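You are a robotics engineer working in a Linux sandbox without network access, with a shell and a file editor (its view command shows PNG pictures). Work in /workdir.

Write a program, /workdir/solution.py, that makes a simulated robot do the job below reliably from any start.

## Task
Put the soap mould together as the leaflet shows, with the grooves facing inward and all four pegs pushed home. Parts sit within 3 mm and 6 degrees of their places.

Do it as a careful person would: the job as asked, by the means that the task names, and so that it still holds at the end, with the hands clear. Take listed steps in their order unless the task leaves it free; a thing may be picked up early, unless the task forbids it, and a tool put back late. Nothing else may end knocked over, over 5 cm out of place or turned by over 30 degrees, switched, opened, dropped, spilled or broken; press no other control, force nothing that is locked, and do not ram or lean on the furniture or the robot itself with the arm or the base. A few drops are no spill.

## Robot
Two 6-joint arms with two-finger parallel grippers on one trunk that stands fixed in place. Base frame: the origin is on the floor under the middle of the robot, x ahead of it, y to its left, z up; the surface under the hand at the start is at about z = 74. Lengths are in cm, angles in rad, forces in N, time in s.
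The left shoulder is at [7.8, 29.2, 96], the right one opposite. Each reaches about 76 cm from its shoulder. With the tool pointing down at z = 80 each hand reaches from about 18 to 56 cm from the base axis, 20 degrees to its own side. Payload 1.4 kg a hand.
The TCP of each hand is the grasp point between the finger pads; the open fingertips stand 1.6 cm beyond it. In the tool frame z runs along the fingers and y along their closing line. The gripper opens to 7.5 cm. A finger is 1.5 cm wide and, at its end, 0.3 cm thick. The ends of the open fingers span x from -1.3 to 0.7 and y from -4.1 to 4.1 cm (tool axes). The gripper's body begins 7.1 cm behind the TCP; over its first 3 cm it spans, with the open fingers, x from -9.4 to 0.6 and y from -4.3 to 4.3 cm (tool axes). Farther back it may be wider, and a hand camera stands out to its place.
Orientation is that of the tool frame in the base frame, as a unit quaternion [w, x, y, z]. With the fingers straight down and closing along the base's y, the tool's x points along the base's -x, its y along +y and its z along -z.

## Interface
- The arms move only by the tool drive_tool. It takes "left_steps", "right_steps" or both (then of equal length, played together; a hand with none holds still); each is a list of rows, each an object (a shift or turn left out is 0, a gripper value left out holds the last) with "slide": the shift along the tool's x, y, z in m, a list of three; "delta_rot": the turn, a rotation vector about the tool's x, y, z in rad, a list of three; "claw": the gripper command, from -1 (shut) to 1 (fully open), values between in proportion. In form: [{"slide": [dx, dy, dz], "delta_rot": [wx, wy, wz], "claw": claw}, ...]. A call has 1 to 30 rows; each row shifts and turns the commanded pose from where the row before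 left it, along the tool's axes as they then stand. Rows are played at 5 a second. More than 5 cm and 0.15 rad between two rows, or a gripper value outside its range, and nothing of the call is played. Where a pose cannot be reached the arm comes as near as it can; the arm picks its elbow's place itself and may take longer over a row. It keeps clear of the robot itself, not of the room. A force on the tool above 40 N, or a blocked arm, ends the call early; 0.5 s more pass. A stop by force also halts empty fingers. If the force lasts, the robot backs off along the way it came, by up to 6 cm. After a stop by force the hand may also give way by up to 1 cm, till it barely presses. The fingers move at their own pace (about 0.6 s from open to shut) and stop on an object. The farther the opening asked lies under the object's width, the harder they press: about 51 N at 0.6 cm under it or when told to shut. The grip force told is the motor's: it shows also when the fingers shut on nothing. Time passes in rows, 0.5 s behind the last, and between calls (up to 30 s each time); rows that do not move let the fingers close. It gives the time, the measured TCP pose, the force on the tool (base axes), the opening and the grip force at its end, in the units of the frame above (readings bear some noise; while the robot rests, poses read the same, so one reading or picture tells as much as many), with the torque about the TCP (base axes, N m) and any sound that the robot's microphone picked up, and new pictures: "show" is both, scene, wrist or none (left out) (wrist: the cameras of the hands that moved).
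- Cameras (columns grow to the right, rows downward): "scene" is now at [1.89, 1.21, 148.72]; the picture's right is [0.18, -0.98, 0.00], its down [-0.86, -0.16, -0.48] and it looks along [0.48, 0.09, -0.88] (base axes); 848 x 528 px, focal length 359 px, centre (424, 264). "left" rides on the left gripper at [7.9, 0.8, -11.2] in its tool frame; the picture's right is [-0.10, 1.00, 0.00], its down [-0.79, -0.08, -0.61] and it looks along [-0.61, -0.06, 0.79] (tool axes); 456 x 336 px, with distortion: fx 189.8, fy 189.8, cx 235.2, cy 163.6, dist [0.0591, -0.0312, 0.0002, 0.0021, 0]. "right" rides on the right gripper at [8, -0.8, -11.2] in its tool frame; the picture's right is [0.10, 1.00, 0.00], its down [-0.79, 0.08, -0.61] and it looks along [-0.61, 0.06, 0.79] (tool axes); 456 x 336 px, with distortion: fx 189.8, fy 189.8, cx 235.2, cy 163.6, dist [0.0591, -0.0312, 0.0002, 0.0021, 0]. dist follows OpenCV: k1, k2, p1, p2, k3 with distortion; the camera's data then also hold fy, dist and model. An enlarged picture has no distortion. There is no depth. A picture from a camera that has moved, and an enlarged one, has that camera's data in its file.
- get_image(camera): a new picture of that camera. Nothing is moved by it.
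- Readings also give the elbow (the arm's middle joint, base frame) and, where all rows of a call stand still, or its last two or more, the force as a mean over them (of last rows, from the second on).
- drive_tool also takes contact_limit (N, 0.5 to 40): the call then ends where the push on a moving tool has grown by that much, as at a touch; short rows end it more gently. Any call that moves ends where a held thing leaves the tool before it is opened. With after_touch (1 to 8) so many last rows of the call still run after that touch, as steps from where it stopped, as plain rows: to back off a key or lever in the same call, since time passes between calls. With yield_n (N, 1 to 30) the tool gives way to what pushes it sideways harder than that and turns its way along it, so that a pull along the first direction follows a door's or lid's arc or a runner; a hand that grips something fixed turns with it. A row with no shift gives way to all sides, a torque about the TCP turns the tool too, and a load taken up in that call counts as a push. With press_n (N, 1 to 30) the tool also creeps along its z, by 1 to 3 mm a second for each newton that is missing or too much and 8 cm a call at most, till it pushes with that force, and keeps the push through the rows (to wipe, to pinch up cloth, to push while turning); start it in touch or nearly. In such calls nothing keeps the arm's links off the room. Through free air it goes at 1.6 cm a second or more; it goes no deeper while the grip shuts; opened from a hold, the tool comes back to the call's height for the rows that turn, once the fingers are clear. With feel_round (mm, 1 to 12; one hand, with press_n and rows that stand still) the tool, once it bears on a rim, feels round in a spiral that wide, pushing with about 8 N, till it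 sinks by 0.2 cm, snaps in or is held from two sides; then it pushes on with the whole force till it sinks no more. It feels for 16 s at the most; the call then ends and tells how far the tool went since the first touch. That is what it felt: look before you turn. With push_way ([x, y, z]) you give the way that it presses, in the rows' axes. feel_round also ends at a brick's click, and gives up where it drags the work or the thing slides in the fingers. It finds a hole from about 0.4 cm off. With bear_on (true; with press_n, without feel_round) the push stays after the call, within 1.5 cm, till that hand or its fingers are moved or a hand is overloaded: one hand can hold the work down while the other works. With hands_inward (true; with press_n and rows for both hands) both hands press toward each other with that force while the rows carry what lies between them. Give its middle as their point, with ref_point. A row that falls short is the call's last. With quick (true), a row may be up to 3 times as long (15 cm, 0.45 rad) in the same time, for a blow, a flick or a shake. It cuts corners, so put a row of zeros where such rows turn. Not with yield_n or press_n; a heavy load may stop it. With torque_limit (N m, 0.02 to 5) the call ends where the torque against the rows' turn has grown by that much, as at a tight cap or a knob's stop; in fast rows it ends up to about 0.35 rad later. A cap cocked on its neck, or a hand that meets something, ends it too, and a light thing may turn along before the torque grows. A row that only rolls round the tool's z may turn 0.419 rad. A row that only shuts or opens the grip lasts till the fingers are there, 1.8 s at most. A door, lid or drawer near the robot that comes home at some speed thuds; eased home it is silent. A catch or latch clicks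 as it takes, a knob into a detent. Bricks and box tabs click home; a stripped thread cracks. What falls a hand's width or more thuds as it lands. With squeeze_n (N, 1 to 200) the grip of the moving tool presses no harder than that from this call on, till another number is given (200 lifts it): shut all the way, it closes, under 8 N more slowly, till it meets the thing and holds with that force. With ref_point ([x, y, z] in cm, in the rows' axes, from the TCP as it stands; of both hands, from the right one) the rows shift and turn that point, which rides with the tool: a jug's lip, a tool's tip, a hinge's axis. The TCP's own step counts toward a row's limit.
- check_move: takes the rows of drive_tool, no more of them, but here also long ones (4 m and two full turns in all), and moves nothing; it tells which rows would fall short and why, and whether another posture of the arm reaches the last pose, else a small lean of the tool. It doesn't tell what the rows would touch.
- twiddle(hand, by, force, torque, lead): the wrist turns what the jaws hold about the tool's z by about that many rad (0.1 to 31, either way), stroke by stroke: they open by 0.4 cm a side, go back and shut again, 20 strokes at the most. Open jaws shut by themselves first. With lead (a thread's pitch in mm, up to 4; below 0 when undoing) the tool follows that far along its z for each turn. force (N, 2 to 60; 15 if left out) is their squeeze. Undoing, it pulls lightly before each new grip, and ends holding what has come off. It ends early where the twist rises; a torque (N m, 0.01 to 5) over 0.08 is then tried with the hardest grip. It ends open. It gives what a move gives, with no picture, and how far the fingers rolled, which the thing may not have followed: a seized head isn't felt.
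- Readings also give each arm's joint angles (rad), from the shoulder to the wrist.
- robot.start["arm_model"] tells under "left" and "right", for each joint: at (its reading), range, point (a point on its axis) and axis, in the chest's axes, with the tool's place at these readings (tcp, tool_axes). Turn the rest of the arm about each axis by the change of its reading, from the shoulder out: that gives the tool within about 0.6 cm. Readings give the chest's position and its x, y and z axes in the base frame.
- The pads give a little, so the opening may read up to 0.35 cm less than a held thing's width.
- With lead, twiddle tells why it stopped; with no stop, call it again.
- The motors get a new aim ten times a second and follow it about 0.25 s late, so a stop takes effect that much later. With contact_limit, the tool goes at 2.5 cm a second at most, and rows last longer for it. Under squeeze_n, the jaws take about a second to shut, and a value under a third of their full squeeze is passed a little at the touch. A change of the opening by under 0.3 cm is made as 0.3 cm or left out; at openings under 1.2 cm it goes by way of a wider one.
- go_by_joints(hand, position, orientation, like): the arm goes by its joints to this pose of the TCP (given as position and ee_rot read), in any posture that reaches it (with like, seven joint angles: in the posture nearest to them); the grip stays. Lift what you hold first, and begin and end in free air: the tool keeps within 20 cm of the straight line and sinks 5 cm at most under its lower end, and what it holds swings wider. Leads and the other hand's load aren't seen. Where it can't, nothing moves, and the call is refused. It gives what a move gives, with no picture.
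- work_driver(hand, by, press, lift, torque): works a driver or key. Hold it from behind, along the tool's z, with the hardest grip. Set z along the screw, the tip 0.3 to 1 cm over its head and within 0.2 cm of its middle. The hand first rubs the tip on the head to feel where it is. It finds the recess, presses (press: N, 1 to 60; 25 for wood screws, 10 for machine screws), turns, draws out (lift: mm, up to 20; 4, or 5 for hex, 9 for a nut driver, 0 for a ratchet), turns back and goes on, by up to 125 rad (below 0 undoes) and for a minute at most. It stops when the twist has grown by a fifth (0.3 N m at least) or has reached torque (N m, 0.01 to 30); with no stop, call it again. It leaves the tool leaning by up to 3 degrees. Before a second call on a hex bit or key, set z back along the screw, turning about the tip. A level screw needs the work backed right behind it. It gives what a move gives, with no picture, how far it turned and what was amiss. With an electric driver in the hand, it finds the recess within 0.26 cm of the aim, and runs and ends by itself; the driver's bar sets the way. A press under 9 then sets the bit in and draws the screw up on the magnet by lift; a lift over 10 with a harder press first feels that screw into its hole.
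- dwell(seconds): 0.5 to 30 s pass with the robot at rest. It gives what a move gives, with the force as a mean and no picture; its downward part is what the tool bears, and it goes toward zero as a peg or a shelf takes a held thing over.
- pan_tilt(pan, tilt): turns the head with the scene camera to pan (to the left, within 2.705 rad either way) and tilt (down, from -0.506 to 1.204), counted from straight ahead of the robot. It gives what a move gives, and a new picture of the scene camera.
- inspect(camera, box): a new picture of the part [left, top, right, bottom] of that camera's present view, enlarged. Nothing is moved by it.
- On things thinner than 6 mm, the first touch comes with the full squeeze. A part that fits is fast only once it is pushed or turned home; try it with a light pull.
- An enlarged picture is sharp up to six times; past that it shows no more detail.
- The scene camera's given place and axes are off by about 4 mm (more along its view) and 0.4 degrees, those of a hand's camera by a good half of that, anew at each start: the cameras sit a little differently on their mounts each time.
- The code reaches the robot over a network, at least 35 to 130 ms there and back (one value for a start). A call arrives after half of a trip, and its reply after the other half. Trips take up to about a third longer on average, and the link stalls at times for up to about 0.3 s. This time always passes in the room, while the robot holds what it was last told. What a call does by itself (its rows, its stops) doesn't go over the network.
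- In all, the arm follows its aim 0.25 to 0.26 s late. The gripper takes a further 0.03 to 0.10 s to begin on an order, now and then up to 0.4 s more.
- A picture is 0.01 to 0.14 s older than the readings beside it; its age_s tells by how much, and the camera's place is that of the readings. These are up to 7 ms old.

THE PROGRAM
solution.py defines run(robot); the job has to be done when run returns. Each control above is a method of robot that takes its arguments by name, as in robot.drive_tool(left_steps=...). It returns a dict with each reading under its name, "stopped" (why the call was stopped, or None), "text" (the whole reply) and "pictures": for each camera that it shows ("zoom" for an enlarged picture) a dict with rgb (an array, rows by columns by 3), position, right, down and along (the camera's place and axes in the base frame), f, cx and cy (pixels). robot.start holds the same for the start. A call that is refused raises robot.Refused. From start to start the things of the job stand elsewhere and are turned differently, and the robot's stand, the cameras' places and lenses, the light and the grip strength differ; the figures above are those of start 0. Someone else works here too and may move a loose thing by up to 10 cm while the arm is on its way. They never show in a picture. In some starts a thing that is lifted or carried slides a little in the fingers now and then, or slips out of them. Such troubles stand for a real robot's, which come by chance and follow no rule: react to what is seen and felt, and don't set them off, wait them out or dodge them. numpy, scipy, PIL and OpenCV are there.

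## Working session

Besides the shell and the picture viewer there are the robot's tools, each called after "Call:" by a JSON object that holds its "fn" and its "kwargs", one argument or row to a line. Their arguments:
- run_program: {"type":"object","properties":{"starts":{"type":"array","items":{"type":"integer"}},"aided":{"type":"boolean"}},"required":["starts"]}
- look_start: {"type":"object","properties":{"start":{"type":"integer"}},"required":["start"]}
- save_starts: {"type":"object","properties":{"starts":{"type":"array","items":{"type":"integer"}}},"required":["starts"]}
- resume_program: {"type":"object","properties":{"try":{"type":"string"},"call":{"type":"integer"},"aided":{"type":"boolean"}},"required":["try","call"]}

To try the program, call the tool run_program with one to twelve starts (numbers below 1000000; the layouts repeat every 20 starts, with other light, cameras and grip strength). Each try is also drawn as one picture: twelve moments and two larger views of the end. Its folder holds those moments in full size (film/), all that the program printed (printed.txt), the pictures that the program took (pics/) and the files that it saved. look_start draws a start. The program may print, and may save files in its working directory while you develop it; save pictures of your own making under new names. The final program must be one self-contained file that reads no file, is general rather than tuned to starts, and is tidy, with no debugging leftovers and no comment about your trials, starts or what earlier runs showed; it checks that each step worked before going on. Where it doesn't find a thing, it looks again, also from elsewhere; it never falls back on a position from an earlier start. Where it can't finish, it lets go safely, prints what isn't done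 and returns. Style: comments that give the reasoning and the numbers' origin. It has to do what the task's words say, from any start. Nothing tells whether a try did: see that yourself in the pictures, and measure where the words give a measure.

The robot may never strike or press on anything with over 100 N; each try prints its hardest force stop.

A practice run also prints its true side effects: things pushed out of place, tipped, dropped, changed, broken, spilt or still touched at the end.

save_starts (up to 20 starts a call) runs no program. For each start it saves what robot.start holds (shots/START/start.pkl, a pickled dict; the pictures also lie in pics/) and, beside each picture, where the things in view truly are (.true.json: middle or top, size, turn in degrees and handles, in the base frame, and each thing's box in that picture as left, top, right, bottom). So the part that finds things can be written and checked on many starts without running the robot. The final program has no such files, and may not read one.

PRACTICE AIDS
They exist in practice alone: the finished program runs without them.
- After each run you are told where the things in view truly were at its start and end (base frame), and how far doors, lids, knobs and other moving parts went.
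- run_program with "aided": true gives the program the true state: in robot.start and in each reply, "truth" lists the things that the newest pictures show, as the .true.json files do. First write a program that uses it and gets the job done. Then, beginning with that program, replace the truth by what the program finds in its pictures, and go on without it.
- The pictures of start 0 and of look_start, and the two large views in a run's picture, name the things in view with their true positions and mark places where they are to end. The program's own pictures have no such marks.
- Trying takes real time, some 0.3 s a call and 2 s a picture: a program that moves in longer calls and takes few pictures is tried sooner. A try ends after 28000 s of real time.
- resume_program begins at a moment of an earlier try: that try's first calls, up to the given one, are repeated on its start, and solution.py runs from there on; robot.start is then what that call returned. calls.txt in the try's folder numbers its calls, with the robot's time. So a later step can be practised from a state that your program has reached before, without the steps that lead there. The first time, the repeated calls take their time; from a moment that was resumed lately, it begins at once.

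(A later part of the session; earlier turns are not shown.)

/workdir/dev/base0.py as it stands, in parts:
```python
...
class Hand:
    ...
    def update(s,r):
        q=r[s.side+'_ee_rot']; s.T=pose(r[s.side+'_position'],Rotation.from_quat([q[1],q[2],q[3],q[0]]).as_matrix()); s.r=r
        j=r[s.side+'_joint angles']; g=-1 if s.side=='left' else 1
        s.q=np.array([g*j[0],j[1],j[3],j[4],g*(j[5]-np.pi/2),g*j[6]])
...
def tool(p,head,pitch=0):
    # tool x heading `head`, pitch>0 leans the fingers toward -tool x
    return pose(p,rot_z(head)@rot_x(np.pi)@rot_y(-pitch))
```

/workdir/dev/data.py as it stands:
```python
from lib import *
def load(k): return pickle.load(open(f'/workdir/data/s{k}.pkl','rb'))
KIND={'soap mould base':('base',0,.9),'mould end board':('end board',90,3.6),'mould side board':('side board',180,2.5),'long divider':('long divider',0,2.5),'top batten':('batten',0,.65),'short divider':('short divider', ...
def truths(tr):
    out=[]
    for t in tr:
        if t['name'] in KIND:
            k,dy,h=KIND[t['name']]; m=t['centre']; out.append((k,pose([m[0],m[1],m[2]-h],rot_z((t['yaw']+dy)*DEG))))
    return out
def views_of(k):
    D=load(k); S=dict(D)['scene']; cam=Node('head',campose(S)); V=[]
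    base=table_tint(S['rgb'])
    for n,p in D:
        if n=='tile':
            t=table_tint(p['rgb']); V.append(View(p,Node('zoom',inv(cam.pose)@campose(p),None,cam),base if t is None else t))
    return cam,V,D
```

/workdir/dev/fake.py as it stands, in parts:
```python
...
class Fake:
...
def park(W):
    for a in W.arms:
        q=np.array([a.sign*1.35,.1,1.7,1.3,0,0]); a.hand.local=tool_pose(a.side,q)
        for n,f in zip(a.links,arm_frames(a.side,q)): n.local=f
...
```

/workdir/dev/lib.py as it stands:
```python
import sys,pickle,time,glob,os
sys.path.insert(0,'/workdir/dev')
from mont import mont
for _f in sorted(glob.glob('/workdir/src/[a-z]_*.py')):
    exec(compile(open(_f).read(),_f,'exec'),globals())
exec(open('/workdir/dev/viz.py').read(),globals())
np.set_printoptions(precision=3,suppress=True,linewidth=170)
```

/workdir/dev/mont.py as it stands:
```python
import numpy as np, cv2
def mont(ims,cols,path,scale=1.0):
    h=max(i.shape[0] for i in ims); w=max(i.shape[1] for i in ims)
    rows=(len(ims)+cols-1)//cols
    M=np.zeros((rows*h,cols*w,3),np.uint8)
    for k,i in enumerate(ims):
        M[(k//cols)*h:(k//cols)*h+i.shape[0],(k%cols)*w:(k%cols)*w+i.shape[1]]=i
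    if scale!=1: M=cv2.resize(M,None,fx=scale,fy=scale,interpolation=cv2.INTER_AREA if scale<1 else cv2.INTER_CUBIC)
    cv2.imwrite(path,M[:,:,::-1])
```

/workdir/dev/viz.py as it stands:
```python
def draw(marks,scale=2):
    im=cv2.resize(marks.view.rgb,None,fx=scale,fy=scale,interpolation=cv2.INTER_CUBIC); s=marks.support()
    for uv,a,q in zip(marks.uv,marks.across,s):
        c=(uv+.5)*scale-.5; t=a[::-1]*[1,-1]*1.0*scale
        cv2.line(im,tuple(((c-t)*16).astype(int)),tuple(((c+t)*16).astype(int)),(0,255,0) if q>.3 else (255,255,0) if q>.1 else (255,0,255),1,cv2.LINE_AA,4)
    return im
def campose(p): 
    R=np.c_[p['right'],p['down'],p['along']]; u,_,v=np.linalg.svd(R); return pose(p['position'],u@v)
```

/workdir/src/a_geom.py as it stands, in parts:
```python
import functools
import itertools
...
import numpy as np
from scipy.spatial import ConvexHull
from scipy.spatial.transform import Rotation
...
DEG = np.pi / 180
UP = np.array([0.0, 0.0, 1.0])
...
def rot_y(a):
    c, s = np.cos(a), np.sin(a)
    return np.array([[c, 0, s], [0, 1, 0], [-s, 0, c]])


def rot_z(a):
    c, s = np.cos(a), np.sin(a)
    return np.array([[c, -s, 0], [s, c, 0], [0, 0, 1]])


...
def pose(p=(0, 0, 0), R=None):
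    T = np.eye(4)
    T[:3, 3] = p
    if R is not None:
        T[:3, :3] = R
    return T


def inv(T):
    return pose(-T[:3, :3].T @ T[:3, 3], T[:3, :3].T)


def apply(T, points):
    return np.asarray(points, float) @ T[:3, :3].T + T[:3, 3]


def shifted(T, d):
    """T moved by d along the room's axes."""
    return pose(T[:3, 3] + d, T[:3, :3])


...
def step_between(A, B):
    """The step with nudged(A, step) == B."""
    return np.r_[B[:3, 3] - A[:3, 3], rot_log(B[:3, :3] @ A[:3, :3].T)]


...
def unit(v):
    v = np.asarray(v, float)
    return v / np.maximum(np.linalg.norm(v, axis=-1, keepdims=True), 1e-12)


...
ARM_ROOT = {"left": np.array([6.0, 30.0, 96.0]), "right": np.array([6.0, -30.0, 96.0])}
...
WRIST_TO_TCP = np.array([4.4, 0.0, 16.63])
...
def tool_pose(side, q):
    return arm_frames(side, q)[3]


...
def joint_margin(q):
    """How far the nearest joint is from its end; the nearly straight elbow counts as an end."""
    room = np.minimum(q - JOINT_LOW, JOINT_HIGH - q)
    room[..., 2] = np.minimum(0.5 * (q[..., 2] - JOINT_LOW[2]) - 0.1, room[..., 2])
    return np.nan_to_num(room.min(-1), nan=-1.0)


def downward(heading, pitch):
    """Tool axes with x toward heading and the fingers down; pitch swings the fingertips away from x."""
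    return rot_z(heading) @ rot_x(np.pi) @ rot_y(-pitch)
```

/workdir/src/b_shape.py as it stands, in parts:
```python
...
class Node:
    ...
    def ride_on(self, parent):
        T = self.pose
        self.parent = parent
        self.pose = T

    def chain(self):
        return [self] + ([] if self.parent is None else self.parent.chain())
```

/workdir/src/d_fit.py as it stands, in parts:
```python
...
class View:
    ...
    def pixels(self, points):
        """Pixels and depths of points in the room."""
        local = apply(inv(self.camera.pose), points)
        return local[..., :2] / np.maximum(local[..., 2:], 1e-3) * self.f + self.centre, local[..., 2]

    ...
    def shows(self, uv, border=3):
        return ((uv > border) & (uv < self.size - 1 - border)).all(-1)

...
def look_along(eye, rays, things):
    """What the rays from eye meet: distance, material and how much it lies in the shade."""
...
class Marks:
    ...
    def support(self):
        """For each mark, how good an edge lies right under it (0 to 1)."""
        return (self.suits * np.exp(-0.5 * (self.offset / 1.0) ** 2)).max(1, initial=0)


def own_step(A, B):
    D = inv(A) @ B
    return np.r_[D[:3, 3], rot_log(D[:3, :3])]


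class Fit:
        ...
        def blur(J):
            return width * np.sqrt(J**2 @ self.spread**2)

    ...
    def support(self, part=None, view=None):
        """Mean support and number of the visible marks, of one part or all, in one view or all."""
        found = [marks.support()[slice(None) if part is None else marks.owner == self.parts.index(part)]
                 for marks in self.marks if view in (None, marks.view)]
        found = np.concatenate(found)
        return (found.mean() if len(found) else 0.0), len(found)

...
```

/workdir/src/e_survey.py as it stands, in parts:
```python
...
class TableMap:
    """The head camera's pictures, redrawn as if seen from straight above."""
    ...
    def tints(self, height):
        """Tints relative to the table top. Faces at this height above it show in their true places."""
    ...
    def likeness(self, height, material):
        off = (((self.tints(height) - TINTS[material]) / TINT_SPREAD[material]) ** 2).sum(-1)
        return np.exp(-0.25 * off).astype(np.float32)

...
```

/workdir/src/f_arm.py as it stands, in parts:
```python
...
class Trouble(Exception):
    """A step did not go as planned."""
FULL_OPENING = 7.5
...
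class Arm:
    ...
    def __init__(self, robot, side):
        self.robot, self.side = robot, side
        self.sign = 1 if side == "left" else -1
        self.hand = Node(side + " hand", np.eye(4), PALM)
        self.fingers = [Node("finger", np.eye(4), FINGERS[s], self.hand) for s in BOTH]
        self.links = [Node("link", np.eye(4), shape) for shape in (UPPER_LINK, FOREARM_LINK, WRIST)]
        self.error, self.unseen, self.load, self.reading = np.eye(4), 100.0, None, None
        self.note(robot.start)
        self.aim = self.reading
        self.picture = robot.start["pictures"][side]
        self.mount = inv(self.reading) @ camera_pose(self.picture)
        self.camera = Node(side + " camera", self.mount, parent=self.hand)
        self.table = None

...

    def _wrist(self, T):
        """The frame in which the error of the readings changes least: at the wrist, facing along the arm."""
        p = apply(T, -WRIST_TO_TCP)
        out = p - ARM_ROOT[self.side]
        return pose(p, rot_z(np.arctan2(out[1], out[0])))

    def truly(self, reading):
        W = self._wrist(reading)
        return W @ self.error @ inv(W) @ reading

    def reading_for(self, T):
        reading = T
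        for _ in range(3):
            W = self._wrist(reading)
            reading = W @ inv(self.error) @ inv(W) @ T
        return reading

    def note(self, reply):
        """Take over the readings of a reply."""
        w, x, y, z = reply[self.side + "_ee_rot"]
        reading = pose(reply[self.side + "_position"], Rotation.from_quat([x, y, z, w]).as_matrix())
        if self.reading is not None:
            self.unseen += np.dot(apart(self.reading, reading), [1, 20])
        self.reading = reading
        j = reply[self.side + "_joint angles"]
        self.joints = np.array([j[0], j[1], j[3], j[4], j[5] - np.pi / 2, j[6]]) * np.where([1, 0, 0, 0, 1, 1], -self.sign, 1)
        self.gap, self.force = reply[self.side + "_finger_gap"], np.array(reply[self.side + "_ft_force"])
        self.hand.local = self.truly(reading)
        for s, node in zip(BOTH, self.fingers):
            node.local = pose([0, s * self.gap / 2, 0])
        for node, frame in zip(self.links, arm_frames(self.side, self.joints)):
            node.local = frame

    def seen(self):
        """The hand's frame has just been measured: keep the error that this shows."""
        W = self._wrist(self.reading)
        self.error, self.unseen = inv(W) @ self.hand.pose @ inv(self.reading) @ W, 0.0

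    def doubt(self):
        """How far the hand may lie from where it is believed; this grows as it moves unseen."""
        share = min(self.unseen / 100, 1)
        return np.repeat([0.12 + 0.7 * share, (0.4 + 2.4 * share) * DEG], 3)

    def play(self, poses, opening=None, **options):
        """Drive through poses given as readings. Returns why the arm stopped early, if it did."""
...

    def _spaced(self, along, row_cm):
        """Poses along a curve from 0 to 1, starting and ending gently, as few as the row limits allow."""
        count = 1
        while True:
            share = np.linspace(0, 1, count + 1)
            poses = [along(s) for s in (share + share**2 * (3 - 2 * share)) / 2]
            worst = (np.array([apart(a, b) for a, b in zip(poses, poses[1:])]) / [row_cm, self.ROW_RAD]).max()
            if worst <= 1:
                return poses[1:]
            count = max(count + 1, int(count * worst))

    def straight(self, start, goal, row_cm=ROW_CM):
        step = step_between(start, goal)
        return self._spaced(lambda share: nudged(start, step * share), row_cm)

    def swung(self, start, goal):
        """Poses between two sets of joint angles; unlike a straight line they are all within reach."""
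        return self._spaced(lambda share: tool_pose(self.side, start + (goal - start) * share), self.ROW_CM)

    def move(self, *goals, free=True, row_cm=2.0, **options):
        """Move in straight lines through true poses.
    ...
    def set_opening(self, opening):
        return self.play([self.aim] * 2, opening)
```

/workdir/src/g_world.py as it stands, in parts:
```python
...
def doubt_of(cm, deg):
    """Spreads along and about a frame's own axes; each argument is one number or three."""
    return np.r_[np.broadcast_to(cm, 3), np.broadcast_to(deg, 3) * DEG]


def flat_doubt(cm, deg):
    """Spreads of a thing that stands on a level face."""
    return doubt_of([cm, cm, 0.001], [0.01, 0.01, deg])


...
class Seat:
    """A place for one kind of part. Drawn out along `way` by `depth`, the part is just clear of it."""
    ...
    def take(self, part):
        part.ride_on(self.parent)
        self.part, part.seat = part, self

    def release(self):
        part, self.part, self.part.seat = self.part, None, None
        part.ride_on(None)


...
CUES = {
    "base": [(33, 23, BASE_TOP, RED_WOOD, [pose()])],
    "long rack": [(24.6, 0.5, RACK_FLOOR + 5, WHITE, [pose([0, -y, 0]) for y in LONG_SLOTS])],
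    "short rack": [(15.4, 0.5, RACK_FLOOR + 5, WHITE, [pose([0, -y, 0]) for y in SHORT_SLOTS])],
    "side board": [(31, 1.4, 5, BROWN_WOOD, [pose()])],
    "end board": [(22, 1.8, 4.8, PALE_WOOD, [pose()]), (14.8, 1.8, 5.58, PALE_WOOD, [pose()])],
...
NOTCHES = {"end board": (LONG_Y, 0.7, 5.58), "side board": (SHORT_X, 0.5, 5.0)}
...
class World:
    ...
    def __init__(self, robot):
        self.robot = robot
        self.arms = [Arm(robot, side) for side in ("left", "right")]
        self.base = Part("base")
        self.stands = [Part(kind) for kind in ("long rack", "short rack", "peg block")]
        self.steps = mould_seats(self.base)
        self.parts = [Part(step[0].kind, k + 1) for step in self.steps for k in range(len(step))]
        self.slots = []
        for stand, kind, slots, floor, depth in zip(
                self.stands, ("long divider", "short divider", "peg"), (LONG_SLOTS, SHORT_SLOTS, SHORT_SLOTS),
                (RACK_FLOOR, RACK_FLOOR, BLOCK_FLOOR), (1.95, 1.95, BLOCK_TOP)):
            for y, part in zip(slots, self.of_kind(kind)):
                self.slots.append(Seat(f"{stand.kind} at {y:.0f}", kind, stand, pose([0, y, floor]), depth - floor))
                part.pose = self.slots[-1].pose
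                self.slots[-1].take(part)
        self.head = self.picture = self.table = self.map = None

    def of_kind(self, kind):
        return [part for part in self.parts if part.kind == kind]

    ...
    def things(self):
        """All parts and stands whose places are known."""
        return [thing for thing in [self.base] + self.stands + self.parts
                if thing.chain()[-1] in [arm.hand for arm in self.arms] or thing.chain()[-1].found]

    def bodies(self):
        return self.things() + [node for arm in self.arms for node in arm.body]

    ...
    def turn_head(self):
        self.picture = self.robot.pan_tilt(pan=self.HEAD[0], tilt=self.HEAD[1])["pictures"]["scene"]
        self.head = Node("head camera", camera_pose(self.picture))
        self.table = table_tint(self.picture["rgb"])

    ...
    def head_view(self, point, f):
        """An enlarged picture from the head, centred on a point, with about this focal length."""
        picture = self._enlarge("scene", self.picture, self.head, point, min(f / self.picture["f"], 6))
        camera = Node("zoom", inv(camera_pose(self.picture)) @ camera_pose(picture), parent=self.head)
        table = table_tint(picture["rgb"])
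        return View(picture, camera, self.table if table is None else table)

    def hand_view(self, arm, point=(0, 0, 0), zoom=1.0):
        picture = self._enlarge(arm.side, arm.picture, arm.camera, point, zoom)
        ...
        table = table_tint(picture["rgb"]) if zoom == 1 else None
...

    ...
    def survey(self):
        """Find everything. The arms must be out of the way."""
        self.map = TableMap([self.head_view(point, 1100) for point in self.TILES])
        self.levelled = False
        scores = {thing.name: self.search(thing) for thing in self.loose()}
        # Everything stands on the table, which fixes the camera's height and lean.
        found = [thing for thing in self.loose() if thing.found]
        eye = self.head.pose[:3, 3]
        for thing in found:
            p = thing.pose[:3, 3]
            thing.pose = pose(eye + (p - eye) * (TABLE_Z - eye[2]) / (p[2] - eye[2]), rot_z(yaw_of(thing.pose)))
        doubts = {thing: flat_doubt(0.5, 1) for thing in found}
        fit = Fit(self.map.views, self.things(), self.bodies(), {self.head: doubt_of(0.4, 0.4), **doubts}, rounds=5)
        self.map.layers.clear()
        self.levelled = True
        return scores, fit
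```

```bash
cd /workdir && python - <<'E'
p='src/f_arm.py'; s=open(p).read()
i=s.index('    def _wrist('); j=s.index('    def note(')
s=s[:i]+'''    def _wrist(self, T):
        """The frame in which the error of the readings changes least: at the wrist, facing along the arm."""
        W = np.zeros_like(T) + np.eye(4)
        W[..., :3, 3] = T[..., :3, 3] - T[..., :3, :3] @ WRIST_TO_TCP
        W[..., :3, 0] = unit((W[..., :3, 3] - ARM_ROOT[self.side]) * [1, 1, 0])
        W[..., :3, 1] = np.cross(UP, W[..., :3, 0])
        return W

    def truly(self, reading):
        W = self._wrist(reading)
        return W @ self.error @ inv(W) @ reading

    def reading_for(self, T, rounds=3):
        """The reading at which the hand truly has the pose T; T may be an array of poses."""
        reading = T
        for _ in range(rounds):
            W = self._wrist(reading)
            reading = W @ inv(self.error) @ np.linalg.inv(W) @ T
        return reading

    def joints_for(self, T):
        return joints_for(self.side, self.reading_for(T, 1))

'''+s[j:]
open(p,'w').write(s)
p='src/a_geom.py'; s=open(p).read()
s=s.replace('''    """T moved by d along the room's axes."""
    return pose(T[:3, 3] + d, T[:3, :3])''','''    """T moved by d along the room's axes; T may be an array of poses."""
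    T = T.copy()
    T[..., :3, 3] += d
    return T''')
open(p,'w').write(s)
p='src/g_world.py'; s=open(p).read()
s=s.replace('''        self.levelled = True
        return scores, fit
''','''        self.levelled = True
        self.chart()
        return scores, fit

    def chart(self):
        """Chart the table top in cells of 1 cm: how far each is from its edge and from things that are no parts."""
        step = self.map.PX
        xy = self.map.xy[::step, ::step]
        green = cv2.blur(self.map.likeness(0, TABLE), (step, step))[::step, ::step] > 0.3
        green &= self.map.tints(0)[::step, ::step].any(-1)
        green = cv2.morphologyEx(green.astype(np.uint8), cv2.MORPH_OPEN, np.ones((3, 3)))
        _, labels, sizes, _ = cv2.connectedComponentsWithStats(green)
        top = np.zeros_like(green)
        cv2.fillConvexPoly(top, cv2.convexHull(np.argwhere((sizes[:, -1] > 150)[labels] & (green > 0))[:, ::-1]), 1)
        eye = self.head.pose[:3, 3]
        rays = unit(np.dstack([xy, np.full(xy.shape[:2], TABLE_Z)]).reshape(-1, 3) - eye)
        known = (look_along(eye, rays, self.bodies())[1] != TABLE).reshape(green.shape).astype(np.uint8)
        other = top & (1 - cv2.dilate(green | known, np.ones((3, 3))))
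        other = cv2.dilate(cv2.morphologyEx(other, cv2.MORPH_OPEN, np.ones((2, 2))), np.ones((3, 3)))
        self.from_edge, self.from_other = (cv2.distanceTransform(free, cv2.DIST_L2, 5) for free in (top, 1 - other))

    def charted(self, chart, points):
        cell = np.clip((points[..., :2] - TableMap.LOW).round().astype(int), 0, np.array(chart.shape) - 1)
        return chart[cell[..., 0], cell[..., 1]]
''')
open(p,'w').write(s)
E
cat > src/h_plan.py <<'E'
# ---------------------------------------------------------------------------
# Planning: which arm takes a part with which grip, and where the part is set
# down on the way if no one grip serves at both ends.
# ---------------------------------------------------------------------------

class Grip:
    """The hand's pose in a part's frame. `point` of the part comes to lie at `pad` of the tool."""

    ROOM = 0.7      # between an open finger and the part

    def __init__(self, point, heading, pitch, width, cost, pad=(-0.3, 0, 0.6), rough=False):
        R = downward(heading, pitch * DEG)
        self.pose = pose(point - R @ pad, R)
        self.width, self.opening, self.rough = width, width + 2 * self.ROOM, rough
        self.name = f"at {point[0]:.0f}, heading {heading / DEG:.0f}, pitch {pitch}"
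        # At a pitch of 10 degrees the wrist is right above the fingertips, and a push bends it least.
        self.cost = cost + ((pitch - 10) / 25) ** 2


@functools.lru_cache
def grips_for(kind):
    pitches = range(-20, 46, 5)
    if kind == "peg":
        return [Grip([0, 0, 6.5], 0, pitch, 1.6, 0) for pitch in range(0, 51, 5)]
    (_, _, _), (_, half, top) = SHAPES[kind].bounds
    top, span = {"end board": (5.58, 4), "short divider": (5, 1.2), "long divider": (5, 6)}.get(kind, (top, 10))
    grips = []
    for heading in [0, np.pi] if kind in NOTCHES else [0]:
        for x, pitch in itertools.product(np.linspace(-span, span, 5 if span < 5 else 11), pitches):
            # A batten is so low that the lowest corner of the fingertips has to stay 0.25 cm above its underside.
            lowest = np.cos(pitch * DEG) + max(0.97 * np.sin(pitch * DEG), -0.09 * np.sin(pitch * DEG))
            grips.append(Grip([x, 0, max(top - 0.9, lowest + 0.25)], heading, pitch, 2 * half, (x / 4) ** 2))
    if kind == "end board":
        # A dowel can be taken from any side, and so at full stretch. That is only to bring the board nearer.
        for s, heading, pitch in itertools.product(BOTH, np.arange(0, 360, 20) * DEG, (25, 40)):
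            grips.append(Grip([s * DOWEL_Y, 0, 6.45], heading, pitch, 0.84, 6, pad=(0.1, 0, 1.15), rough=True))
    return grips


class Obstacles:
    """Things that a hand or its load must keep clear of."""

    def __init__(self, world, without=()):
        self.world = world
        self.things = [(inv(thing.pose), thing.shape) for thing in world.things() if thing not in without]
        self.points = np.vstack([apply(np.linalg.inv(T), shape.points) for T, shape in self.things])

    def gap(self, points):
        """Least distance of the points from the things and the table."""
        least = points[:, 2].min() - TABLE_Z
        for T, shape in self.things:
            own = apply(T, points)
            near = own[((own > shape.bounds[0] - 2) & (own < shape.bounds[1] + 2)).all(1)]
            least = shape.gap(near).min(initial=least)
        return least

    def room_for_hand(self, T, opening):
        """Clearance of a hand, the space between its fingers included. The rough palm needs 0.5 cm more."""
        own = apply(inv(T), self.points)
        own = own[(abs(own[:, 1]) < 7) & (own[:, 2] < 3) & (abs(own[:, 0]) < 12)]
        folded = np.c_[own[:, 0], np.maximum(abs(own[:, 1]) - opening / 2, 0.14), own[:, 2]]
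        tips = FINGERS[1].vertices + [0, opening / 2, 0]
        tips, palm = apply(T, np.vstack([tips, tips * [1, -1, 1]])), apply(T, PALM.vertices)
        outline = np.vstack([tips, palm])
        from_other = self.world.charted(self.world.from_other, outline[outline[:, 2] < TABLE_Z + 20]).min(initial=9)
        return min(FINGERS[1].gap(folded).min(initial=9), PALM.gap(own[own[:, 2] < -3]).min(initial=9) - 0.5,
                   self.gap(tips), self.gap(palm) - 0.5, from_other - 0.5)

    def room_for_part(self, T, shape):
        own = apply(inv(T), self.points)
        near = own[((own > shape.bounds[0] - 2) & (own < shape.bounds[1] + 2)).all(1)]
        return min(shape.gap(near).min(initial=9), self.gap(apply(T, shape.vertices)))


def spare_seats(world, part):
    """Free places where a part stands safely for a while."""
    if part.kind not in CUES:
        # Dividers and pegs only stand in a slot or a hole.
        return [seat for seat in world.slots + sum(world.steps, []) if seat.kind == part.kind and seat.part is None]
    low, high = part.shape.bounds
    line = np.outer(np.linspace(low[0], high[0], 15), [1, 0, 0])
    others = np.vstack([apply(thing.pose, thing.shape.points) for thing in world.things()
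                        if thing not in (part, world.base)])
    tree, to_base, seats = cKDTree(others[:, :2]), inv(world.base.pose), []
    for x, y, yaw in itertools.product(range(24, 62, 3), range(-45, 66, 3), np.arange(0, 360, 30) * DEG):
        T = pose([x, y, TABLE_Z], rot_z(yaw))
        points = apply(T, line)
        on_base = abs(apply(to_base, points))[:, :2]
        if part.kind == "end board" and (on_base[2:-2] < [END_X - 2.5, 10]).all():
            T[2, 3] += BASE_TOP
        elif (on_base < [16.5 + 2.5, 11.5 + 2.5]).all(1).any() or world.charted(world.from_edge, points).min() < 2.5:
            continue
        if world.charted(world.from_other, points).min() > 4 and tree.query(points[:, :2])[0].min() > 3:
            seats.append(Seat(f"a free place at ({x}, {y})", part.kind, None, T))
    return seats


Hop = collections.namedtuple("Hop", "part arm grip start seat turn cost")


class Planner:
    """Finds the cheapest way for a part into a seat. Costs stand for awkwardness: grips off the middle, a leaning
    hand, joints near their ends, and every setting down."""

    HOP_COST = 4.0
    HOVER = 3.5         # the open hand comes down from this height above its grip

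    def __init__(self, world, part, goal, margin=0.4, held=None):
        self.world, self.part, self.margin = world, part, margin
        self.obstacles = Obstacles(world, [part])
        self.holds = [held] if held else [(arm, grip) for arm in world.arms for grip in grips_for(part.kind)]
        here = part.seat or Seat("its place", part.kind, None, part.pose)
        self.seats, self.costs, self.checked = [], np.zeros((0, len(part.turns), len(self.holds))), set()
        self._add([here, goal])

    def _add(self, seats):
        turns = np.array([pose(R=rot_z(turn)) for turn in self.part.turns])
        places = np.array([seat.pose for seat in seats])
        drawn = np.array([T[:3, :3] @ seat.way * (seat.depth + 0.6) for T, seat in zip(places, seats)])
        costs = np.zeros((len(seats), len(turns), len(self.holds)))
        for k, (arm, grip) in enumerate(self.holds):
            hands = places[:, None] @ turns @ grip.pose
            raised = drawn + np.outer(np.maximum(self.HOVER - drawn[:, 2], 0), UP)
            margin = np.minimum(*(joint_margin(arm.joints_for(T)) for T in (hands, shifted(hands, raised[:, None]))))
            costs[..., k] = np.where(margin > 0.03, (np.maximum(0.35 - margin, 0) / 0.17) ** 2 + grip.cost / 2, np.inf)
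            if grip.rough:
                costs[[seat.depth > 0 for seat in seats], :, k] = np.inf
        self.seats, self.costs = self.seats + seats, np.concatenate([self.costs, costs])

    def _clear(self, seat, turn, hold):
        grip, seat = self.holds[hold][1], self.seats[seat]
        T = seat.pose @ pose(R=rot_z(self.part.turns[turn])) @ grip.pose
        if PALM.gap(apply(inv(grip.pose), self.part.shape.points)).min() < 0.8:
            return False
        # Heights are known better than places, so the hand is tried a little higher than it goes.
        return all(self.obstacles.room_for_hand(shifted(T, UP * rise), grip.opening) > self.margin
                   for rise in (self.margin - 0.1, 2.5))

    def _cheapest(self):
        """Cost and stops (seat, turn, hold) of the cheapest route from the first seat to the second."""
        turn, cost = self.costs.argmin(1), self.costs.min(1)
        reached = np.where(np.arange(len(cost)) == 0, 0.0, np.inf)
        routes, best = [[]] * len(cost), (np.inf, [])
        for _ in range(3):
            taken = reached[:, None] + cost
            source = taken.argmin(0)
            brought = taken.min(0) + cost + self.HOP_COST
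            hold, reached = brought.argmin(1), brought.min(1)
            routes = [routes[source[h]] + [(source[h], turn[source[h], h], h), (s, turn[s, h], h)]
                      for s, h in enumerate(hold)]
            best = min(best, (reached[1], routes[1]), key=lambda found: found[0])
        return best

    def _solve(self):
        while True:
            total, stops = self._cheapest()
            if total == np.inf:
                return total, []
            blocked = [stop for stop in stops if stop not in self.checked and not self._clear(*stop)]
            if not blocked:
                return total, stops
            self.checked.update(set(stops) - set(blocked))
            self.costs[tuple(np.transpose(blocked))] = np.inf

    def route(self, relays=True):
        """The hops of the best route, each with the cost of the whole; none if there is no way."""
        total, stops = self._solve()
        if relays and total > 2.5 * self.HOP_COST:
            spare = [seat for seat in spare_seats(self.world, self.part) if seat is not self.seats[1]]
            if spare:
                self._add(spare)
                total, stops = self._solve()
        return [Hop(self.part, *self.holds[hold], self.part.turns[first], self.seats[seat], self.part.turns[last], total)
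                for (_, first, hold), (seat, last, _) in zip(stops[::2], stops[1::2])]
E
sed -i 's/^import functools/import collections\nimport functools/; s/from scipy.spatial import ConvexHull/from scipy.spatial import ConvexHull, cKDTree/' src/a_geom.py
cat > dev/plan0.py <<'E'
from fake import *
def restored(k):
    R=Fake(k); W=World(R); park(W); W.turn_head(); d=pickle.load(open(f'/workdir/data/w{k}.pkl','rb'))
    for p in [W.base,W.head]+W.stands+W.parts: p.local=d[p.name]; p.found=True
    W.map=TableMap([W.head_view(p,1100) for p in W.TILES]); W.levelled=True; W.chart(); return W
if __name__=='__main__':
  for k in map(int,sys.argv[1:]):
    W=restored(k); t0=time.time(); s=f'{k:2d} base {W.base.pose[0,3]:.0f},{W.base.pose[1,3]:.0f}'
    for step in W.steps:
        s+=' |'
        for seat in sorted(step,key=lambda z:-z.pose[1,3] if z.kind in('end board','peg','short divider') else -z.pose[0,3]):
            free=[p for p in W.of_kind(seat.kind) if p.seat not in step]
            R=[r for r in (Planner(W,p,seat).route() for p in free) if r]
            if R:
                r=min(R,key=lambda r:r[0].cost); p=r[0].part; s+=' '+''.join(h.arm.side[0].upper()+('*' if h.grip.rough else '') for h in r)+f'{r[0].cost:.0f}'
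            else: p=free[0]; s+=' XX'
            if p.seat: p.seat.release()
            p.pose=seat.pose; seat.take(p)
    print(s,f'{time.time()-t0:.0f}s',flush=True)
E
cd dev; (OMP_NUM_THREADS=1 python plan0.py $(seq 0 9) > ../tmp/o1 2>&1 &  OMP_NUM_THREADS=1 python plan0.py $(seq 10 19) > ../tmp/o2 2>&1; wait); cat ../tmp/o1 ../tmp/o2
```

```text
Traceback (most recent call last):
  File "/workdir/dev/plan0.py", line 17, in <module>
    if p.seat: p.seat.release()
               ~~~~~~~~~~~~~~^^
  File "/workdir/src/g_world.py", line 56, in release
    part, self.part, self.part.seat = self.part, None, None
                     ^^^^^^^^^^^^^^
AttributeError: 'NoneType' object has no attribute 'seat' and no __dict__ for setting new attributes
Traceback (most recent call last):
  File "/workdir/dev/plan0.py", line 17, in <module>
    if p.seat: p.seat.release()
               ~~~~~~~~~~~~~~^^
  File "/workdir/src/g_world.py", line 56, in release
    part, self.part, self.part.seat = self.part, None, None
                     ^^^^^^^^^^^^^^
AttributeError: 'NoneType' object has no attribute 'seat' and no __dict__ for setting new attributes
```

```bash
cd /workdir && python - <<'E'
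p='src/g_world.py'; s=open(p).read()
s=s.replace('''        part, self.part, self.part.seat = self.part, None, None
        part.ride_on(None)
''','''        self.part.ride_on(None)
        self.part.seat = None
        self.part = None
''')
open(p,'w').write(s)
E
cd dev; (OMP_NUM_THREADS=1 python plan0.py $(seq 0 9) > ../tmp/o1 2>&1 &  OMP_NUM_THREADS=1 python plan0.py $(seq 10 19) > ../tmp/o2 2>&1; wait); cat ../tmp/o1 ../tmp/o2
```

```text
 0 base 41,16 | RL8 R4 | L4 L7 | RL8 RL8 R5 R4 | L4 L4 | RL8 R8 R5 R4 | L7 XX 6s
 1 base 37,7 | RL8 RR8 | L4 L10 | R5 R6 R4 R4 | L4 L4 | R5 R4 R4 R4 | L4 L4 4s
 2 base 40,4 | RL8 R*R15 | L7 L6 | R5 R6 R4 R4 | L4 L4 | R6 R4 R4 R4 | L6 L8 5s
 3 base 45,16 | L4 RL8 | LL13 L4 | L8 RL8 R4 R5 | L4 L4 | RL9 RL9 R7 R5 | L5 XX 7s
 4 base 34,15 | LL8 R5 | L4 L5 | RL8 L8 R4 R4 | L4 L4 | L8 R8 R5 R4 | L4 R8 5s
 5 base 40,15 | LL8 R4 | L4 L8 | RL8 R7 R5 R6 | L4 L4 | RL8 R6 R5 R4 | L4 L7 3s
 6 base 48,6 | RL8 R4 | XX L8 | RL8 RL9 R4 R5 | L5 L4 | RL9 R6 RR9 R5 | L6 XX 5s
 7 base 39,8 | RL8 R4 | L7 L5 | R8 R5 R4 R4 | L4 L4 | R6 R4 R4 R4 | L4 L7 4s
 8 base 43,9 | RL8 R4 | L6 L7 | R6 RL8 R4 R4 | L4 L4 | RL8 R6 R5 R4 | L4 XX 4s
 9 base 43,15 | RL8 R5 | L5 L6 | RL8 RL9 R5 R5 | L4 L4 | L5 L6 R6 R5 | L5 XX 5s
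10 base 41,11 | RL8 R4 | L5 L7 | R6 RL9 R5 R5 | L4 L4 | RL8 R6 R5 R4 | L5 XX 6s
11 base 48,25 | LL8 XX | XX L4 | RL8 L7 R5 R7 | L4 L4 | L5 RL9 RL9 RL9 | XX XX 8s
12 base 46,7 | RL8 RR8 | L9 L4 | RL10 RL10 R6 RR11 | L4 L4 | RL8 R6 R5 R4 | L5 LL19 7s
13 base 40,22 | LL8 R5 | L4 L4 | RL8 L6 R4 R6 | L4 L4 | L5 L7 RL9 R6 | L7 XX 5s
14 base 43,21 | RL8 R*L16 | L5 L4 | RL8 RL8 R4 R6 | L4 L4 | L4 L6 RL8 R8 | XX XX 5s
15 base 37,24 | L5 L4 | L4 L4 | L7 L7 R4 R6 | L4 L4 | L4 L5 L6 R7 | L5 L5 3s
16 base 42,24 | LL8 L4 | L4 L4 | L5 L5 R4 R7 | L4 L4 | L4 L4 L4 L6 | L6 L6 3s
17 base 46,12 | RL8 R4 | L10 L6 | R7 RL9 R5 R5 | L4 L4 | RL9 R7 R5 R5 | L5 XX 6s
18 base 43,4 | RL8 XX | LR10 L4 | R6 R8 R4 R4 | L4 L4 | RL8 R5 R4 R4 | L5 XX 6s
19 base 47,26 | LL8 L4 | XX L5 | L6 RL8 R7 R4 | L4 L4 | L4 L5 L6 L8 | L6 XX 5s
```

```bash
cd /workdir && python - <<'E'
p='src/h_plan.py'; s=open(p).read()
s=s.replace("np.arange(0, 360, 20) * DEG, (25, 40))","np.arange(0, 360, 15) * DEG, (30, 40, 45, 50))")
s=s.replace('''    HOP_COST = 4.0
    HOVER = 3.5         # the open hand comes down from this height above its grip
''','''    HOP_COST = 4.0
''')
s=s.replace('''            raised = drawn + np.outer(np.maximum(self.HOVER - drawn[:, 2], 0), UP)
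            margin = np.minimum(*(joint_margin(arm.joints_for(T)) for T in (hands, shifted(hands, raised[:, None]))))
''','''            margin = np.min([joint_margin(arm.joints_for(T))
                             for T in (hands, shifted(hands, drawn[:, None]), backed_off(hands))], axis=0)
''')
s=s.replace('''        return all(self.obstacles.room_for_hand(shifted(T, UP * rise), grip.opening) > self.margin
                   for rise in (self.margin - 0.1, 2.5))
''','''        return all(self.obstacles.room_for_hand(at, grip.opening) > self.margin
                   for at in (shifted(T, UP * (self.margin - 0.1)), backed_off(T, 0.5), backed_off(T)))
''')
s=s.replace('''@functools.lru_cache
def grips_for''','''def backed_off(T, share=1.0):
    """Where an open hand waits before it takes the pose T: its tips are then a centimetre above the part."""
    return shifted(T, share * (UP * 1.2 - T[..., :3, 2] * 2.0))


@functools.lru_cache
def grips_for''')
open(p,'w').write(s)
E
cat > src/i_hands.py <<'E'
# ---------------------------------------------------------------------------
# Handling: travelling, taking a part, and bringing it into a seat by sight.
# ---------------------------------------------------------------------------

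class Handling:
    SAFE_Z = TABLE_Z + 11.2     # the pegs of the finished mould end 9.2 cm above the table
    PARKED = np.array([1.35, 0.1, 1.7, 1.3, 0, 0])      # swung outward, out of the head camera's view

    def __init__(self, world):
        self.world, self.parked = world, set()

    # -- travelling ---------------------------------------------------------

    @staticmethod
    def outline(arm):
        """Corners of the hand and its load, in the hand's frame."""
        nodes = [arm.hand] + arm.fingers + [arm.load] * (arm.load is not None)
        return np.vstack([apply(inv(arm.hand.pose) @ node.pose, node.shape.vertices) for node in nodes])

    def raised(self, arm, T, outline):
        """T lifted straight up to the safe height, or as far as the arm reaches."""
        rises = np.linspace(max(self.SAFE_Z - apply(T, outline)[:, 2].min(), 0), 0, 25)
        poses = shifted(np.tile(T, (len(rises), 1, 1)), np.outer(rises, UP))
        reachable = joint_margin(joints_for(arm.side, arm.reading_for(poses))) > -0.02
        if not reachable.any():
            raise Trouble("a pose is out of reach")
        return poses[reachable.argmax()]

    def travel(self, arm, goal, opening=None):
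        """Go up, swing over everything on the table, and come down to the goal."""
        for other in self.world.arms:
            if other is not arm and other not in self.parked:
                self.park(other)
        self._swing(arm, goal, opening)
        self.parked.discard(arm)

    def park(self, arm):
        if arm not in self.parked:
            self._swing(arm, arm.truly(tool_pose(arm.side, self.PARKED * [arm.sign, 1, 1, 1, 1, 1])), None)
            self.parked.add(arm)

    def _swing(self, arm, goal, opening):
        outline, world = self.outline(arm), self.world
        ends = [arm.reading_for(self.raised(arm, T, outline)) for T in (arm.hand.pose, goal)]
        first, last = (joints_for(arm.side, T) for T in ends)

        def between(share, lift, fold):
            # Turning the shoulder lifts the hand even at full stretch; bending the elbow draws it in.
            return first + (last - first) * share + np.array([0, -lift, 0, 0, 0, 0]) \
                + fold * np.sin(np.pi * share) * np.array([0, -0.55, 1, -0.45, 0, 0])

        def clear(lift, fold):
            points = np.array([apply(arm.truly(tool_pose(arm.side, between(share, lift, fold))), outline)
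                               for share in np.linspace(0, 1, 13)])
            low = points[2:-2][points[2:-2, :, 2] < TABLE_Z + 30]
            return points[..., 2].min() > self.SAFE_Z - 0.4, world.charted(world.from_other, low).min(initial=9) > 0

        for fold in (0, 0.35, 0.7):
            lift = next((lift for lift in np.arange(0, 0.4, 0.025) if clear(lift, fold)[0]), 0.4)
            if clear(lift, fold)[1]:
                break
        arm.aim = arm.reading
        poses = arm.straight(arm.aim, ends[0], 2.5)
        if lift:
            poses += arm.swung(first, between(0, lift, fold))
        poses += arm.spaced(lambda share: tool_pose(arm.side, between(share, lift, fold)))
        if lift:
            poses += arm.swung(between(1, lift, fold), last)
        poses += arm.straight(ends[1], arm.reading_for(goal), 2.0)
        self.check(arm, arm.play(poses + poses[-1:], opening))

    @staticmethod
    def check(arm, stopped):
        if stopped:
            raise Trouble(f"the {arm.side} arm stopped: {stopped}")
        if arm.load is not None and arm.gap < arm.grip.width - 0.42:
            raise Trouble(f"the {arm.load.name} is no longer in the {arm.side} hand")

    # -- looking ------------------------------------------------------------

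    def look(self, arm, middle, doubts, close_ups=(), head_f=1300):
        """Measure the hand, and the frames in doubts, with the hand's camera and the head's."""
        world = self.world
        views = [world.hand_view(arm)]
        views += [world.hand_view(arm, point, 2.2) for point in close_ups
                  if views[0].shows(views[0].pixels(point)[0], -15)]
        views.append(world.head_view(middle, head_f))
        near = [thing for thing in world.things() if thing.shape.gap(apply(inv(thing.pose), [middle]))[0] < 18]
        starts = 40 if arm.unseen > 15 else 10
        fit = Fit(views, near, world.bodies(), {arm.hand: arm.doubt(), **doubts}, starts, rounds=4)
        arm.seen()
        return fit

    def get_acquainted(self, arm):
        """First look over the base: where the camera truly sits on the hand, and how far off the readings are."""
        world = self.world
        root = ARM_ROOT[arm.side]
        toward = world.base.pose[:3, 3] + [0, arm.sign * 12, 0] - root
        out = unit(toward * [1, 1, 0])
        place = root * [1, 1, 0] + out * min(toward @ out, 42) + UP * (self.SAFE_Z + 3)
        self.travel(arm, pose(place, downward(np.arctan2(-out[1], -out[0]), 10 * DEG)), FULL_OPENING)
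        view = world.hand_view(arm, apply(arm.hand.pose, [0, 0, 0]), 2.2)
        fit = Fit([view], arm.fingers, arm.fingers, {arm.camera: doubt_of(0.2, 0.15)}, starts=20, rounds=4)
        return fit, self.look(arm, place * [1, 1, 0] + UP * TABLE_Z, {})

    # -- taking -------------------------------------------------------------

    def look_at_loose(self, arm, part):
        """Measure the hand against a part that is not held, and make sure that the part is there."""
        root = part.chain()[-1]
        doubts = {root: flat_doubt(0.12, 0.6)}
        if part is not root:
            doubts[part] = doubt_of([0.1, 0.06, 0.02], [2, 0.3, 0.4] if part.kind != "peg" else [1, 1, 0.01])
        fit = self.look(arm, apply(part.pose, part.shape.bounds.mean(0)), doubts)
        if fit.support(part)[0] < 0.25:
            raise Trouble(f"the {part.name} is not where it was seen")
        return fit

    def take(self, hop):
        arm, part, grip = hop.arm, hop.part, hop.grip

        def goal():
            return part.pose @ pose(R=rot_z(hop.start)) @ grip.pose

        first_sight = UP * 1.0
        self.travel(arm, shifted(backed_off(goal()), first_sight), grip.opening)
        for _ in range(4):
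            self.look_at_loose(arm, part)
            off = own_step(backed_off(goal()), arm.hand.pose)
            if abs(off[1]) < 0.3 and np.linalg.norm(off[:3]) < 1.4 and np.linalg.norm(off[3:]) < 2 * DEG:
                break
            self.check(arm, arm.move(backed_off(goal())))
        for _ in range(3):
            self.check(arm, arm.move(goal(), row_cm=1.0))
            self.look_at_loose(arm, part)
            off = own_step(goal(), arm.hand.pose)
            if np.linalg.norm(off[:3]) < 0.2 and np.linalg.norm(off[3:]) < 1 * DEG:
                break
        arm.set_opening(0)
        if abs(arm.gap - grip.width + 0.1) > 0.35:
            raise Trouble(f"the fingers closed to {arm.gap:.1f} cm on the {part.name}")
        seat = part.seat
        if seat is not None:
            seat.release()
        # The pads centre the part and turn it parallel to themselves.
        part.ride_on(arm.hand)
        part.local = inv(grip.pose @ pose(off[:3] * [1, 0, 1], rot_y(off[4])))
        arm.load, arm.grip = part, grip
        rise = 0.8 + (seat.depth if seat is not None else 0)
        self.check(arm, arm.move(shifted(arm.hand.pose, UP * rise), row_cm=0.8))

    # -- placing ------------------------------------------------------------

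    def look_at_load(self, arm, seat, target, slid=0.1):
        """Measure the load against the seat. Returns the load's offset from the target, in the target's axes."""
        part = arm.load
        doubts = {part: doubt_of([slid, 0.04, slid], [0.5, 8 * slid, 0.4])}
        if part.kind == "peg" or arm.grip.rough:
            doubts = {part: doubt_of(slid, 10 * slid)}
        if seat.parent is not None:
            doubts[seat.parent] = flat_doubt(0.12, 0.4)
        for holder in seat.holders:
            holder.part.pose = holder.nominal
            doubts[holder.part] = flat_doubt(0.06, 0.2)
        reach = 0.9 * part.shape.bounds[1, 0]
        ends = [apply(part.pose, [s * reach, 0, 1]) for s in (BOTH if reach > 1 else [0])]
        fit = self.look(arm, apply(part.pose, [0, 0, 1]), doubts, ends, head_f=60000 / (2 * reach + 14))
        if fit.support(part)[0] < 0.2:
            raise Trouble(f"the {part.name} does not show in the hand")
        return own_step(target(), part.pose)

    def carry_to(self, arm, T, **options):
        """Move so that the load takes the pose T."""
        return arm.move(T @ inv(arm.load.local), **options)

    def put(self, hop):
        arm, part, seat = hop.arm, hop.part, hop.seat
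        turn = pose(R=rot_z(hop.turn))

        def at(out):
            return seat.pose @ pose(seat.way * out) @ turn

        way = turn[:3, :3].T @ seat.way
        reach = part.shape.bounds[1, 0] if part.kind != "end board" else 7.4

        def misfit(off):
            """The worst offset across the way in, at the two ends of the part."""
            ends = off[:3] + np.cross(off[3:], [[-reach, 0, 0], [reach, 0, 0]])
            return abs(ends - np.outer(ends @ way, way)).max()

        above = UP * (1.8 if seat.way[2] else 0.0)
        start = shifted(at(seat.depth + 0.5 * (seat.way[2] == 0)), UP * (1.8 if seat.way[2] else 2.5))
        if part.kind == "peg" and seat.holders:
            start = shifted(at(seat.depth), UP * 3)
        self.travel(arm, start @ inv(part.local))
        self.look_at_load(arm, seat, lambda: at(seat.depth), slid=0.25)
        for attempt in range(8):
            for _ in range(5):
                self.check(arm, self.carry_to(arm, at(seat.depth + 0.3), row_cm=1.0))
                off = self.look_at_load(arm, seat, lambda: at(seat.depth + 0.3))
                log("hover", off, misfit(off))
                if misfit(off) < (0.06 if seat.depth else 0.4) and np.linalg.norm(off[3:]) < 1 * DEG:
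                    break
            if not seat.depth:
                break
            hover = arm.reading
            self.check(arm, self.carry_to(arm, at(seat.depth - 0.35), row_cm=0.3))
            off = self.look_at_load(arm, seat, lambda: at(seat.depth - 0.35))
            behind = (off[:3] + np.cross(off[3:], [[-reach, 0, 0], [reach, 0, 0]])) @ way
            log("tried", off, misfit(off), behind, arm.force)
            if behind.max() < 0.2:
                break
            self.check(arm, arm.play(arm.straight(arm.aim, hover, 0.4)))
        else:
            raise Trouble(f"the {part.name} does not go into its seat")
        for _ in range(4):
            stopped = self.carry_to(arm, at(-0.1), row_cm=0.4, contact_limit=12)
            off = self.look_at_load(arm, seat, lambda: at(0))
            log("home", off, stopped, arm.force)
            if off[:3] @ way < 0.15:
                break
        self.let_go(arm, seat, at(0))

    def let_go(self, arm, seat, T):
        part, grip = arm.load, arm.grip
        arm.set_opening(grip.opening)
        arm.load = None
        part.ride_on(None)
        part.pose = T
        if seat.parent is not None:
            seat.take(part)
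        self.check(arm, arm.move(backed_off(arm.hand.pose), row_cm=1.0))
E
python - <<'E'
p='/workdir/src/f_arm.py'; s=open(p).read()
s=s.replace("def _spaced(self, along, row_cm):","def spaced(self, along, row_cm=ROW_CM):").replace("self._spaced(","self.spaced(").replace("* share), self.ROW_CM)","* share))")
s=s.replace("self.error, self.unseen, self.load, self.reading = np.eye(4), 100.0, None, None","self.error, self.unseen = np.eye(4), 100.0\n        self.load = self.grip = self.reading = None")
open(p,'w').write(s)
p='/workdir/src/g_world.py'; s=open(p).read()
s=s.replace("        self.head = self.picture = self.table = self.map = None\n","        self.head = self.picture = self.table = self.map = None\n        self.from_edge = self.from_other = np.full((1, 1), 99.0)\n        self.levelled = False\n")
open(p,'w').write(s)
E
cat > dev/hooks.py <<'E'
# dev only: logging and picture saving, wrapped round the program's classes
import time as _time, pickle as _pickle
_T0=_time.time(); _LOG=open('log.txt','w'); _N=[0]
def _f(x):
    if isinstance(x,np.ndarray):
        if x.shape==(6,): return '['+' '.join(f'{v:5.2f}' for v in x[:3])+' |'+' '.join(f'{v:5.1f}' for v in x[3:]/DEG)+']'
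        return '['+' '.join(f'{v:.2f}' for v in x.ravel())+']'
    if isinstance(x,(float,np.floating)): return f'{x:.2f}'
    return str(x)
def log(*a):
    print(f'{_time.time()-_T0:4.0f}',*map(_f,a),file=_LOG,flush=True)
_look=Handling.look
def _look2(self,arm,middle,doubts,*a,**k):
    before={n:n.local for n in [arm.hand]+list(doubts)}; un=arm.unseen; t0=_time.time()
    fit=_look(self,arm,middle,doubts,*a,**k); _N[0]+=1
    first=next(iter(doubts),None)
    log(f'   look {_N[0]} {arm.side[0]} un {un:.0f} sup',' '.join(f'{fit.support(view=v)[0]:.2f}' for v in fit.views),'hand',own_step(before[arm.hand],arm.hand.local),
        *([first.name,own_step(before[first],first.local),f'{fit.support(first)[0]:.2f}' if first in fit.parts else ''] if first else []))
    ims=[draw(m,1) for m in fit.marks]; H=max(i.shape[0] for i in ims); left=np.zeros((max(H,334*len(ims[:-1])),456,3),np.uint8)
    for j,i in enumerate(ims[:-1]): left[334*j:334*j+i.shape[0],:i.shape[1]]=i
    right=np.zeros((left.shape[0],848,3),np.uint8); right[:ims[-1].shape[0],:ims[-1].shape[1]]=ims[-1]
    cv2.imwrite(f'look{_N[0]:03d}.jpg',np.hstack([left,right])[:,:,::-1],[1,88])
    return fit
Handling.look=_look2
_play=Arm.play
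def _play2(self,poses,opening=None,**k):
    r0=self.reading; s=_play(self,poses,opening,**k)
    log(f'   move {self.side[0]} {len(poses)} rows',*([f'open {opening:.1f} gap {self.gap:.2f}'] if opening is not None else []),'asked',step_between(r0,poses[-1]),'lag',step_between(poses[-1],self.reading),'F',self.force.round(0).astype(int).tolist(),s or '')
    return s
Arm.play=_play2
E
cat > solution.py <<'E'
exec(open('/workdir/dev/lib.py').read(),globals())
exec(open('/workdir/dev/hooks.py').read(),globals())
def run(robot):
    W=World(robot); H=Handling(W)
    for a in W.arms: H.park(a)
    W.turn_head(); log(W.survey()[0])
    for a in W.arms:
        f,_=H.get_acquainted(a); log('mount',own_step(a.mount,a.camera.local),f.support(),'error',own_step(np.eye(4),a.error))
    for step in W.steps[:2]:
        for seat in sorted(step,key=lambda z:-z.pose[1,3] if z.kind in('end board','peg','short divider') else -z.pose[0,3]):
            free=[p for p in W.of_kind(seat.kind) if p.seat not in step]
            while seat.part is None:
                R=[r for r in (Planner(W,p,seat).route() for p in free) if r]
                hop=min(R,key=lambda r:r[0].cost)[0]; free=[hop.part]
                log('HOP',hop.part.name,hop.arm.side,hop.grip.name,'->',hop.seat.name,hop.cost)
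                H.take(hop); H.put(hop)
    for a in W.arms: H.park(a)
E
```

```text
(no output)
```

Call:
{"fn": "run_program", "kwargs": {
  "starts": [0]
}}

```text
start 0: the program crashed; ended at 202 s after 241 calls; force stops 0; side effects: sm side1 is still touched; picture: runs/010_start0/film.png
truly, at the start (base frame, cm): soap mould base middle [40.9, 15.8, 74.9], turned -87.0 degrees; mould end board middle [46.6, -6.4, 77.6], turned -92.0 degrees; mould side board middle [47.9, 38.0, 76.5], turned -1.0 degrees; long divider middle [51.6, 46.5, 77.1], turned -7.0 degrees; top batten middle [67.5, 7.7, 74.6], turned -96.0 degrees; mould end board middle [46.2, -11.4, 77.6], turned -87.0 degrees; mould side board middle [45.5, 41.5, 76.5], turned 0.0 degrees; long divider middle [52.2, 50.7, 77.1], turned -7.0 degrees; top batten middle [47.2, 65.2, 74.6], turned -32.0 degrees; short divider middle [37.8, -21.5, 77.1], turned -73.0 degrees; mould peg middle [61.2, -20.8, 78.2], turned -116.0 degrees; short divider middle [38.9, -25.0, 77.1], turned -73.0 degrees; mould peg middle [59.5, -24.1, 78.2], turned -116.0 degrees; short divider middle [40.0, -28.6, 77.1], turned -73.0 degrees; mould peg middle [57.9, -27.4, 78.2], turned -116.0 degrees; short divider middle [41.1, -32.1, 77.1], turned -73.0 degrees
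truly, at the end (base frame, cm): soap mould base middle [43.8, 1.5, 74.9], turned -57.0 degrees; mould end board middle [36.8, 12.1, 78.9], turned 123.0 degrees; mould side board middle [50.6, 5.8, 78.4], turned -57.0 degrees; long divider middle [51.6, 46.5, 77.1], turned -7.0 degrees; top batten middle [67.5, 7.7, 74.6], turned -96.0 degrees; mould end board middle [50.8, -9.4, 78.8], turned -57.0 degrees; mould side board middle [29.6, 16.3, 80.1], turned 87.0 degrees; long divider middle [52.2, 50.7, 77.1], turned -7.0 degrees; top batten middle [47.2, 65.2, 74.6], turned -32.0 degrees; short divider middle [37.8, -21.5, 77.1], turned -73.0 degrees; mould peg middle [61.2, -20.8, 78.2], turned -116.0 degrees; short divider middle [38.9, -25.0, 77.1], turned -73.0 degrees; mould peg middle [59.5, -24.1, 78.2], turned -116.0 degrees; short divider middle [40.0, -28.6, 77.1], turned -73.0 degrees; mould peg middle [57.9, -27.4, 78.2], turned -116.0 degrees; short divider middle [41.1, -32.1, 77.1], turned -73.0 degrees
Traceback (most recent call last):
  File "solution.py", line 16, in run
    H.take(hop); H.put(hop)
                 ~~~~~^^^^^
  File "/workdir/src/i_hands.py", line 200, in put
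    off = self.look_at_load(arm, seat, lambda: at(seat.depth + 0.3))
  File "/workdir/src/i_hands.py", line 169, in look_at_load
    raise Trouble(f"the {part.name} does not show in the hand")
<run_path>.Trouble: the side board 2 does not show in the hand
```

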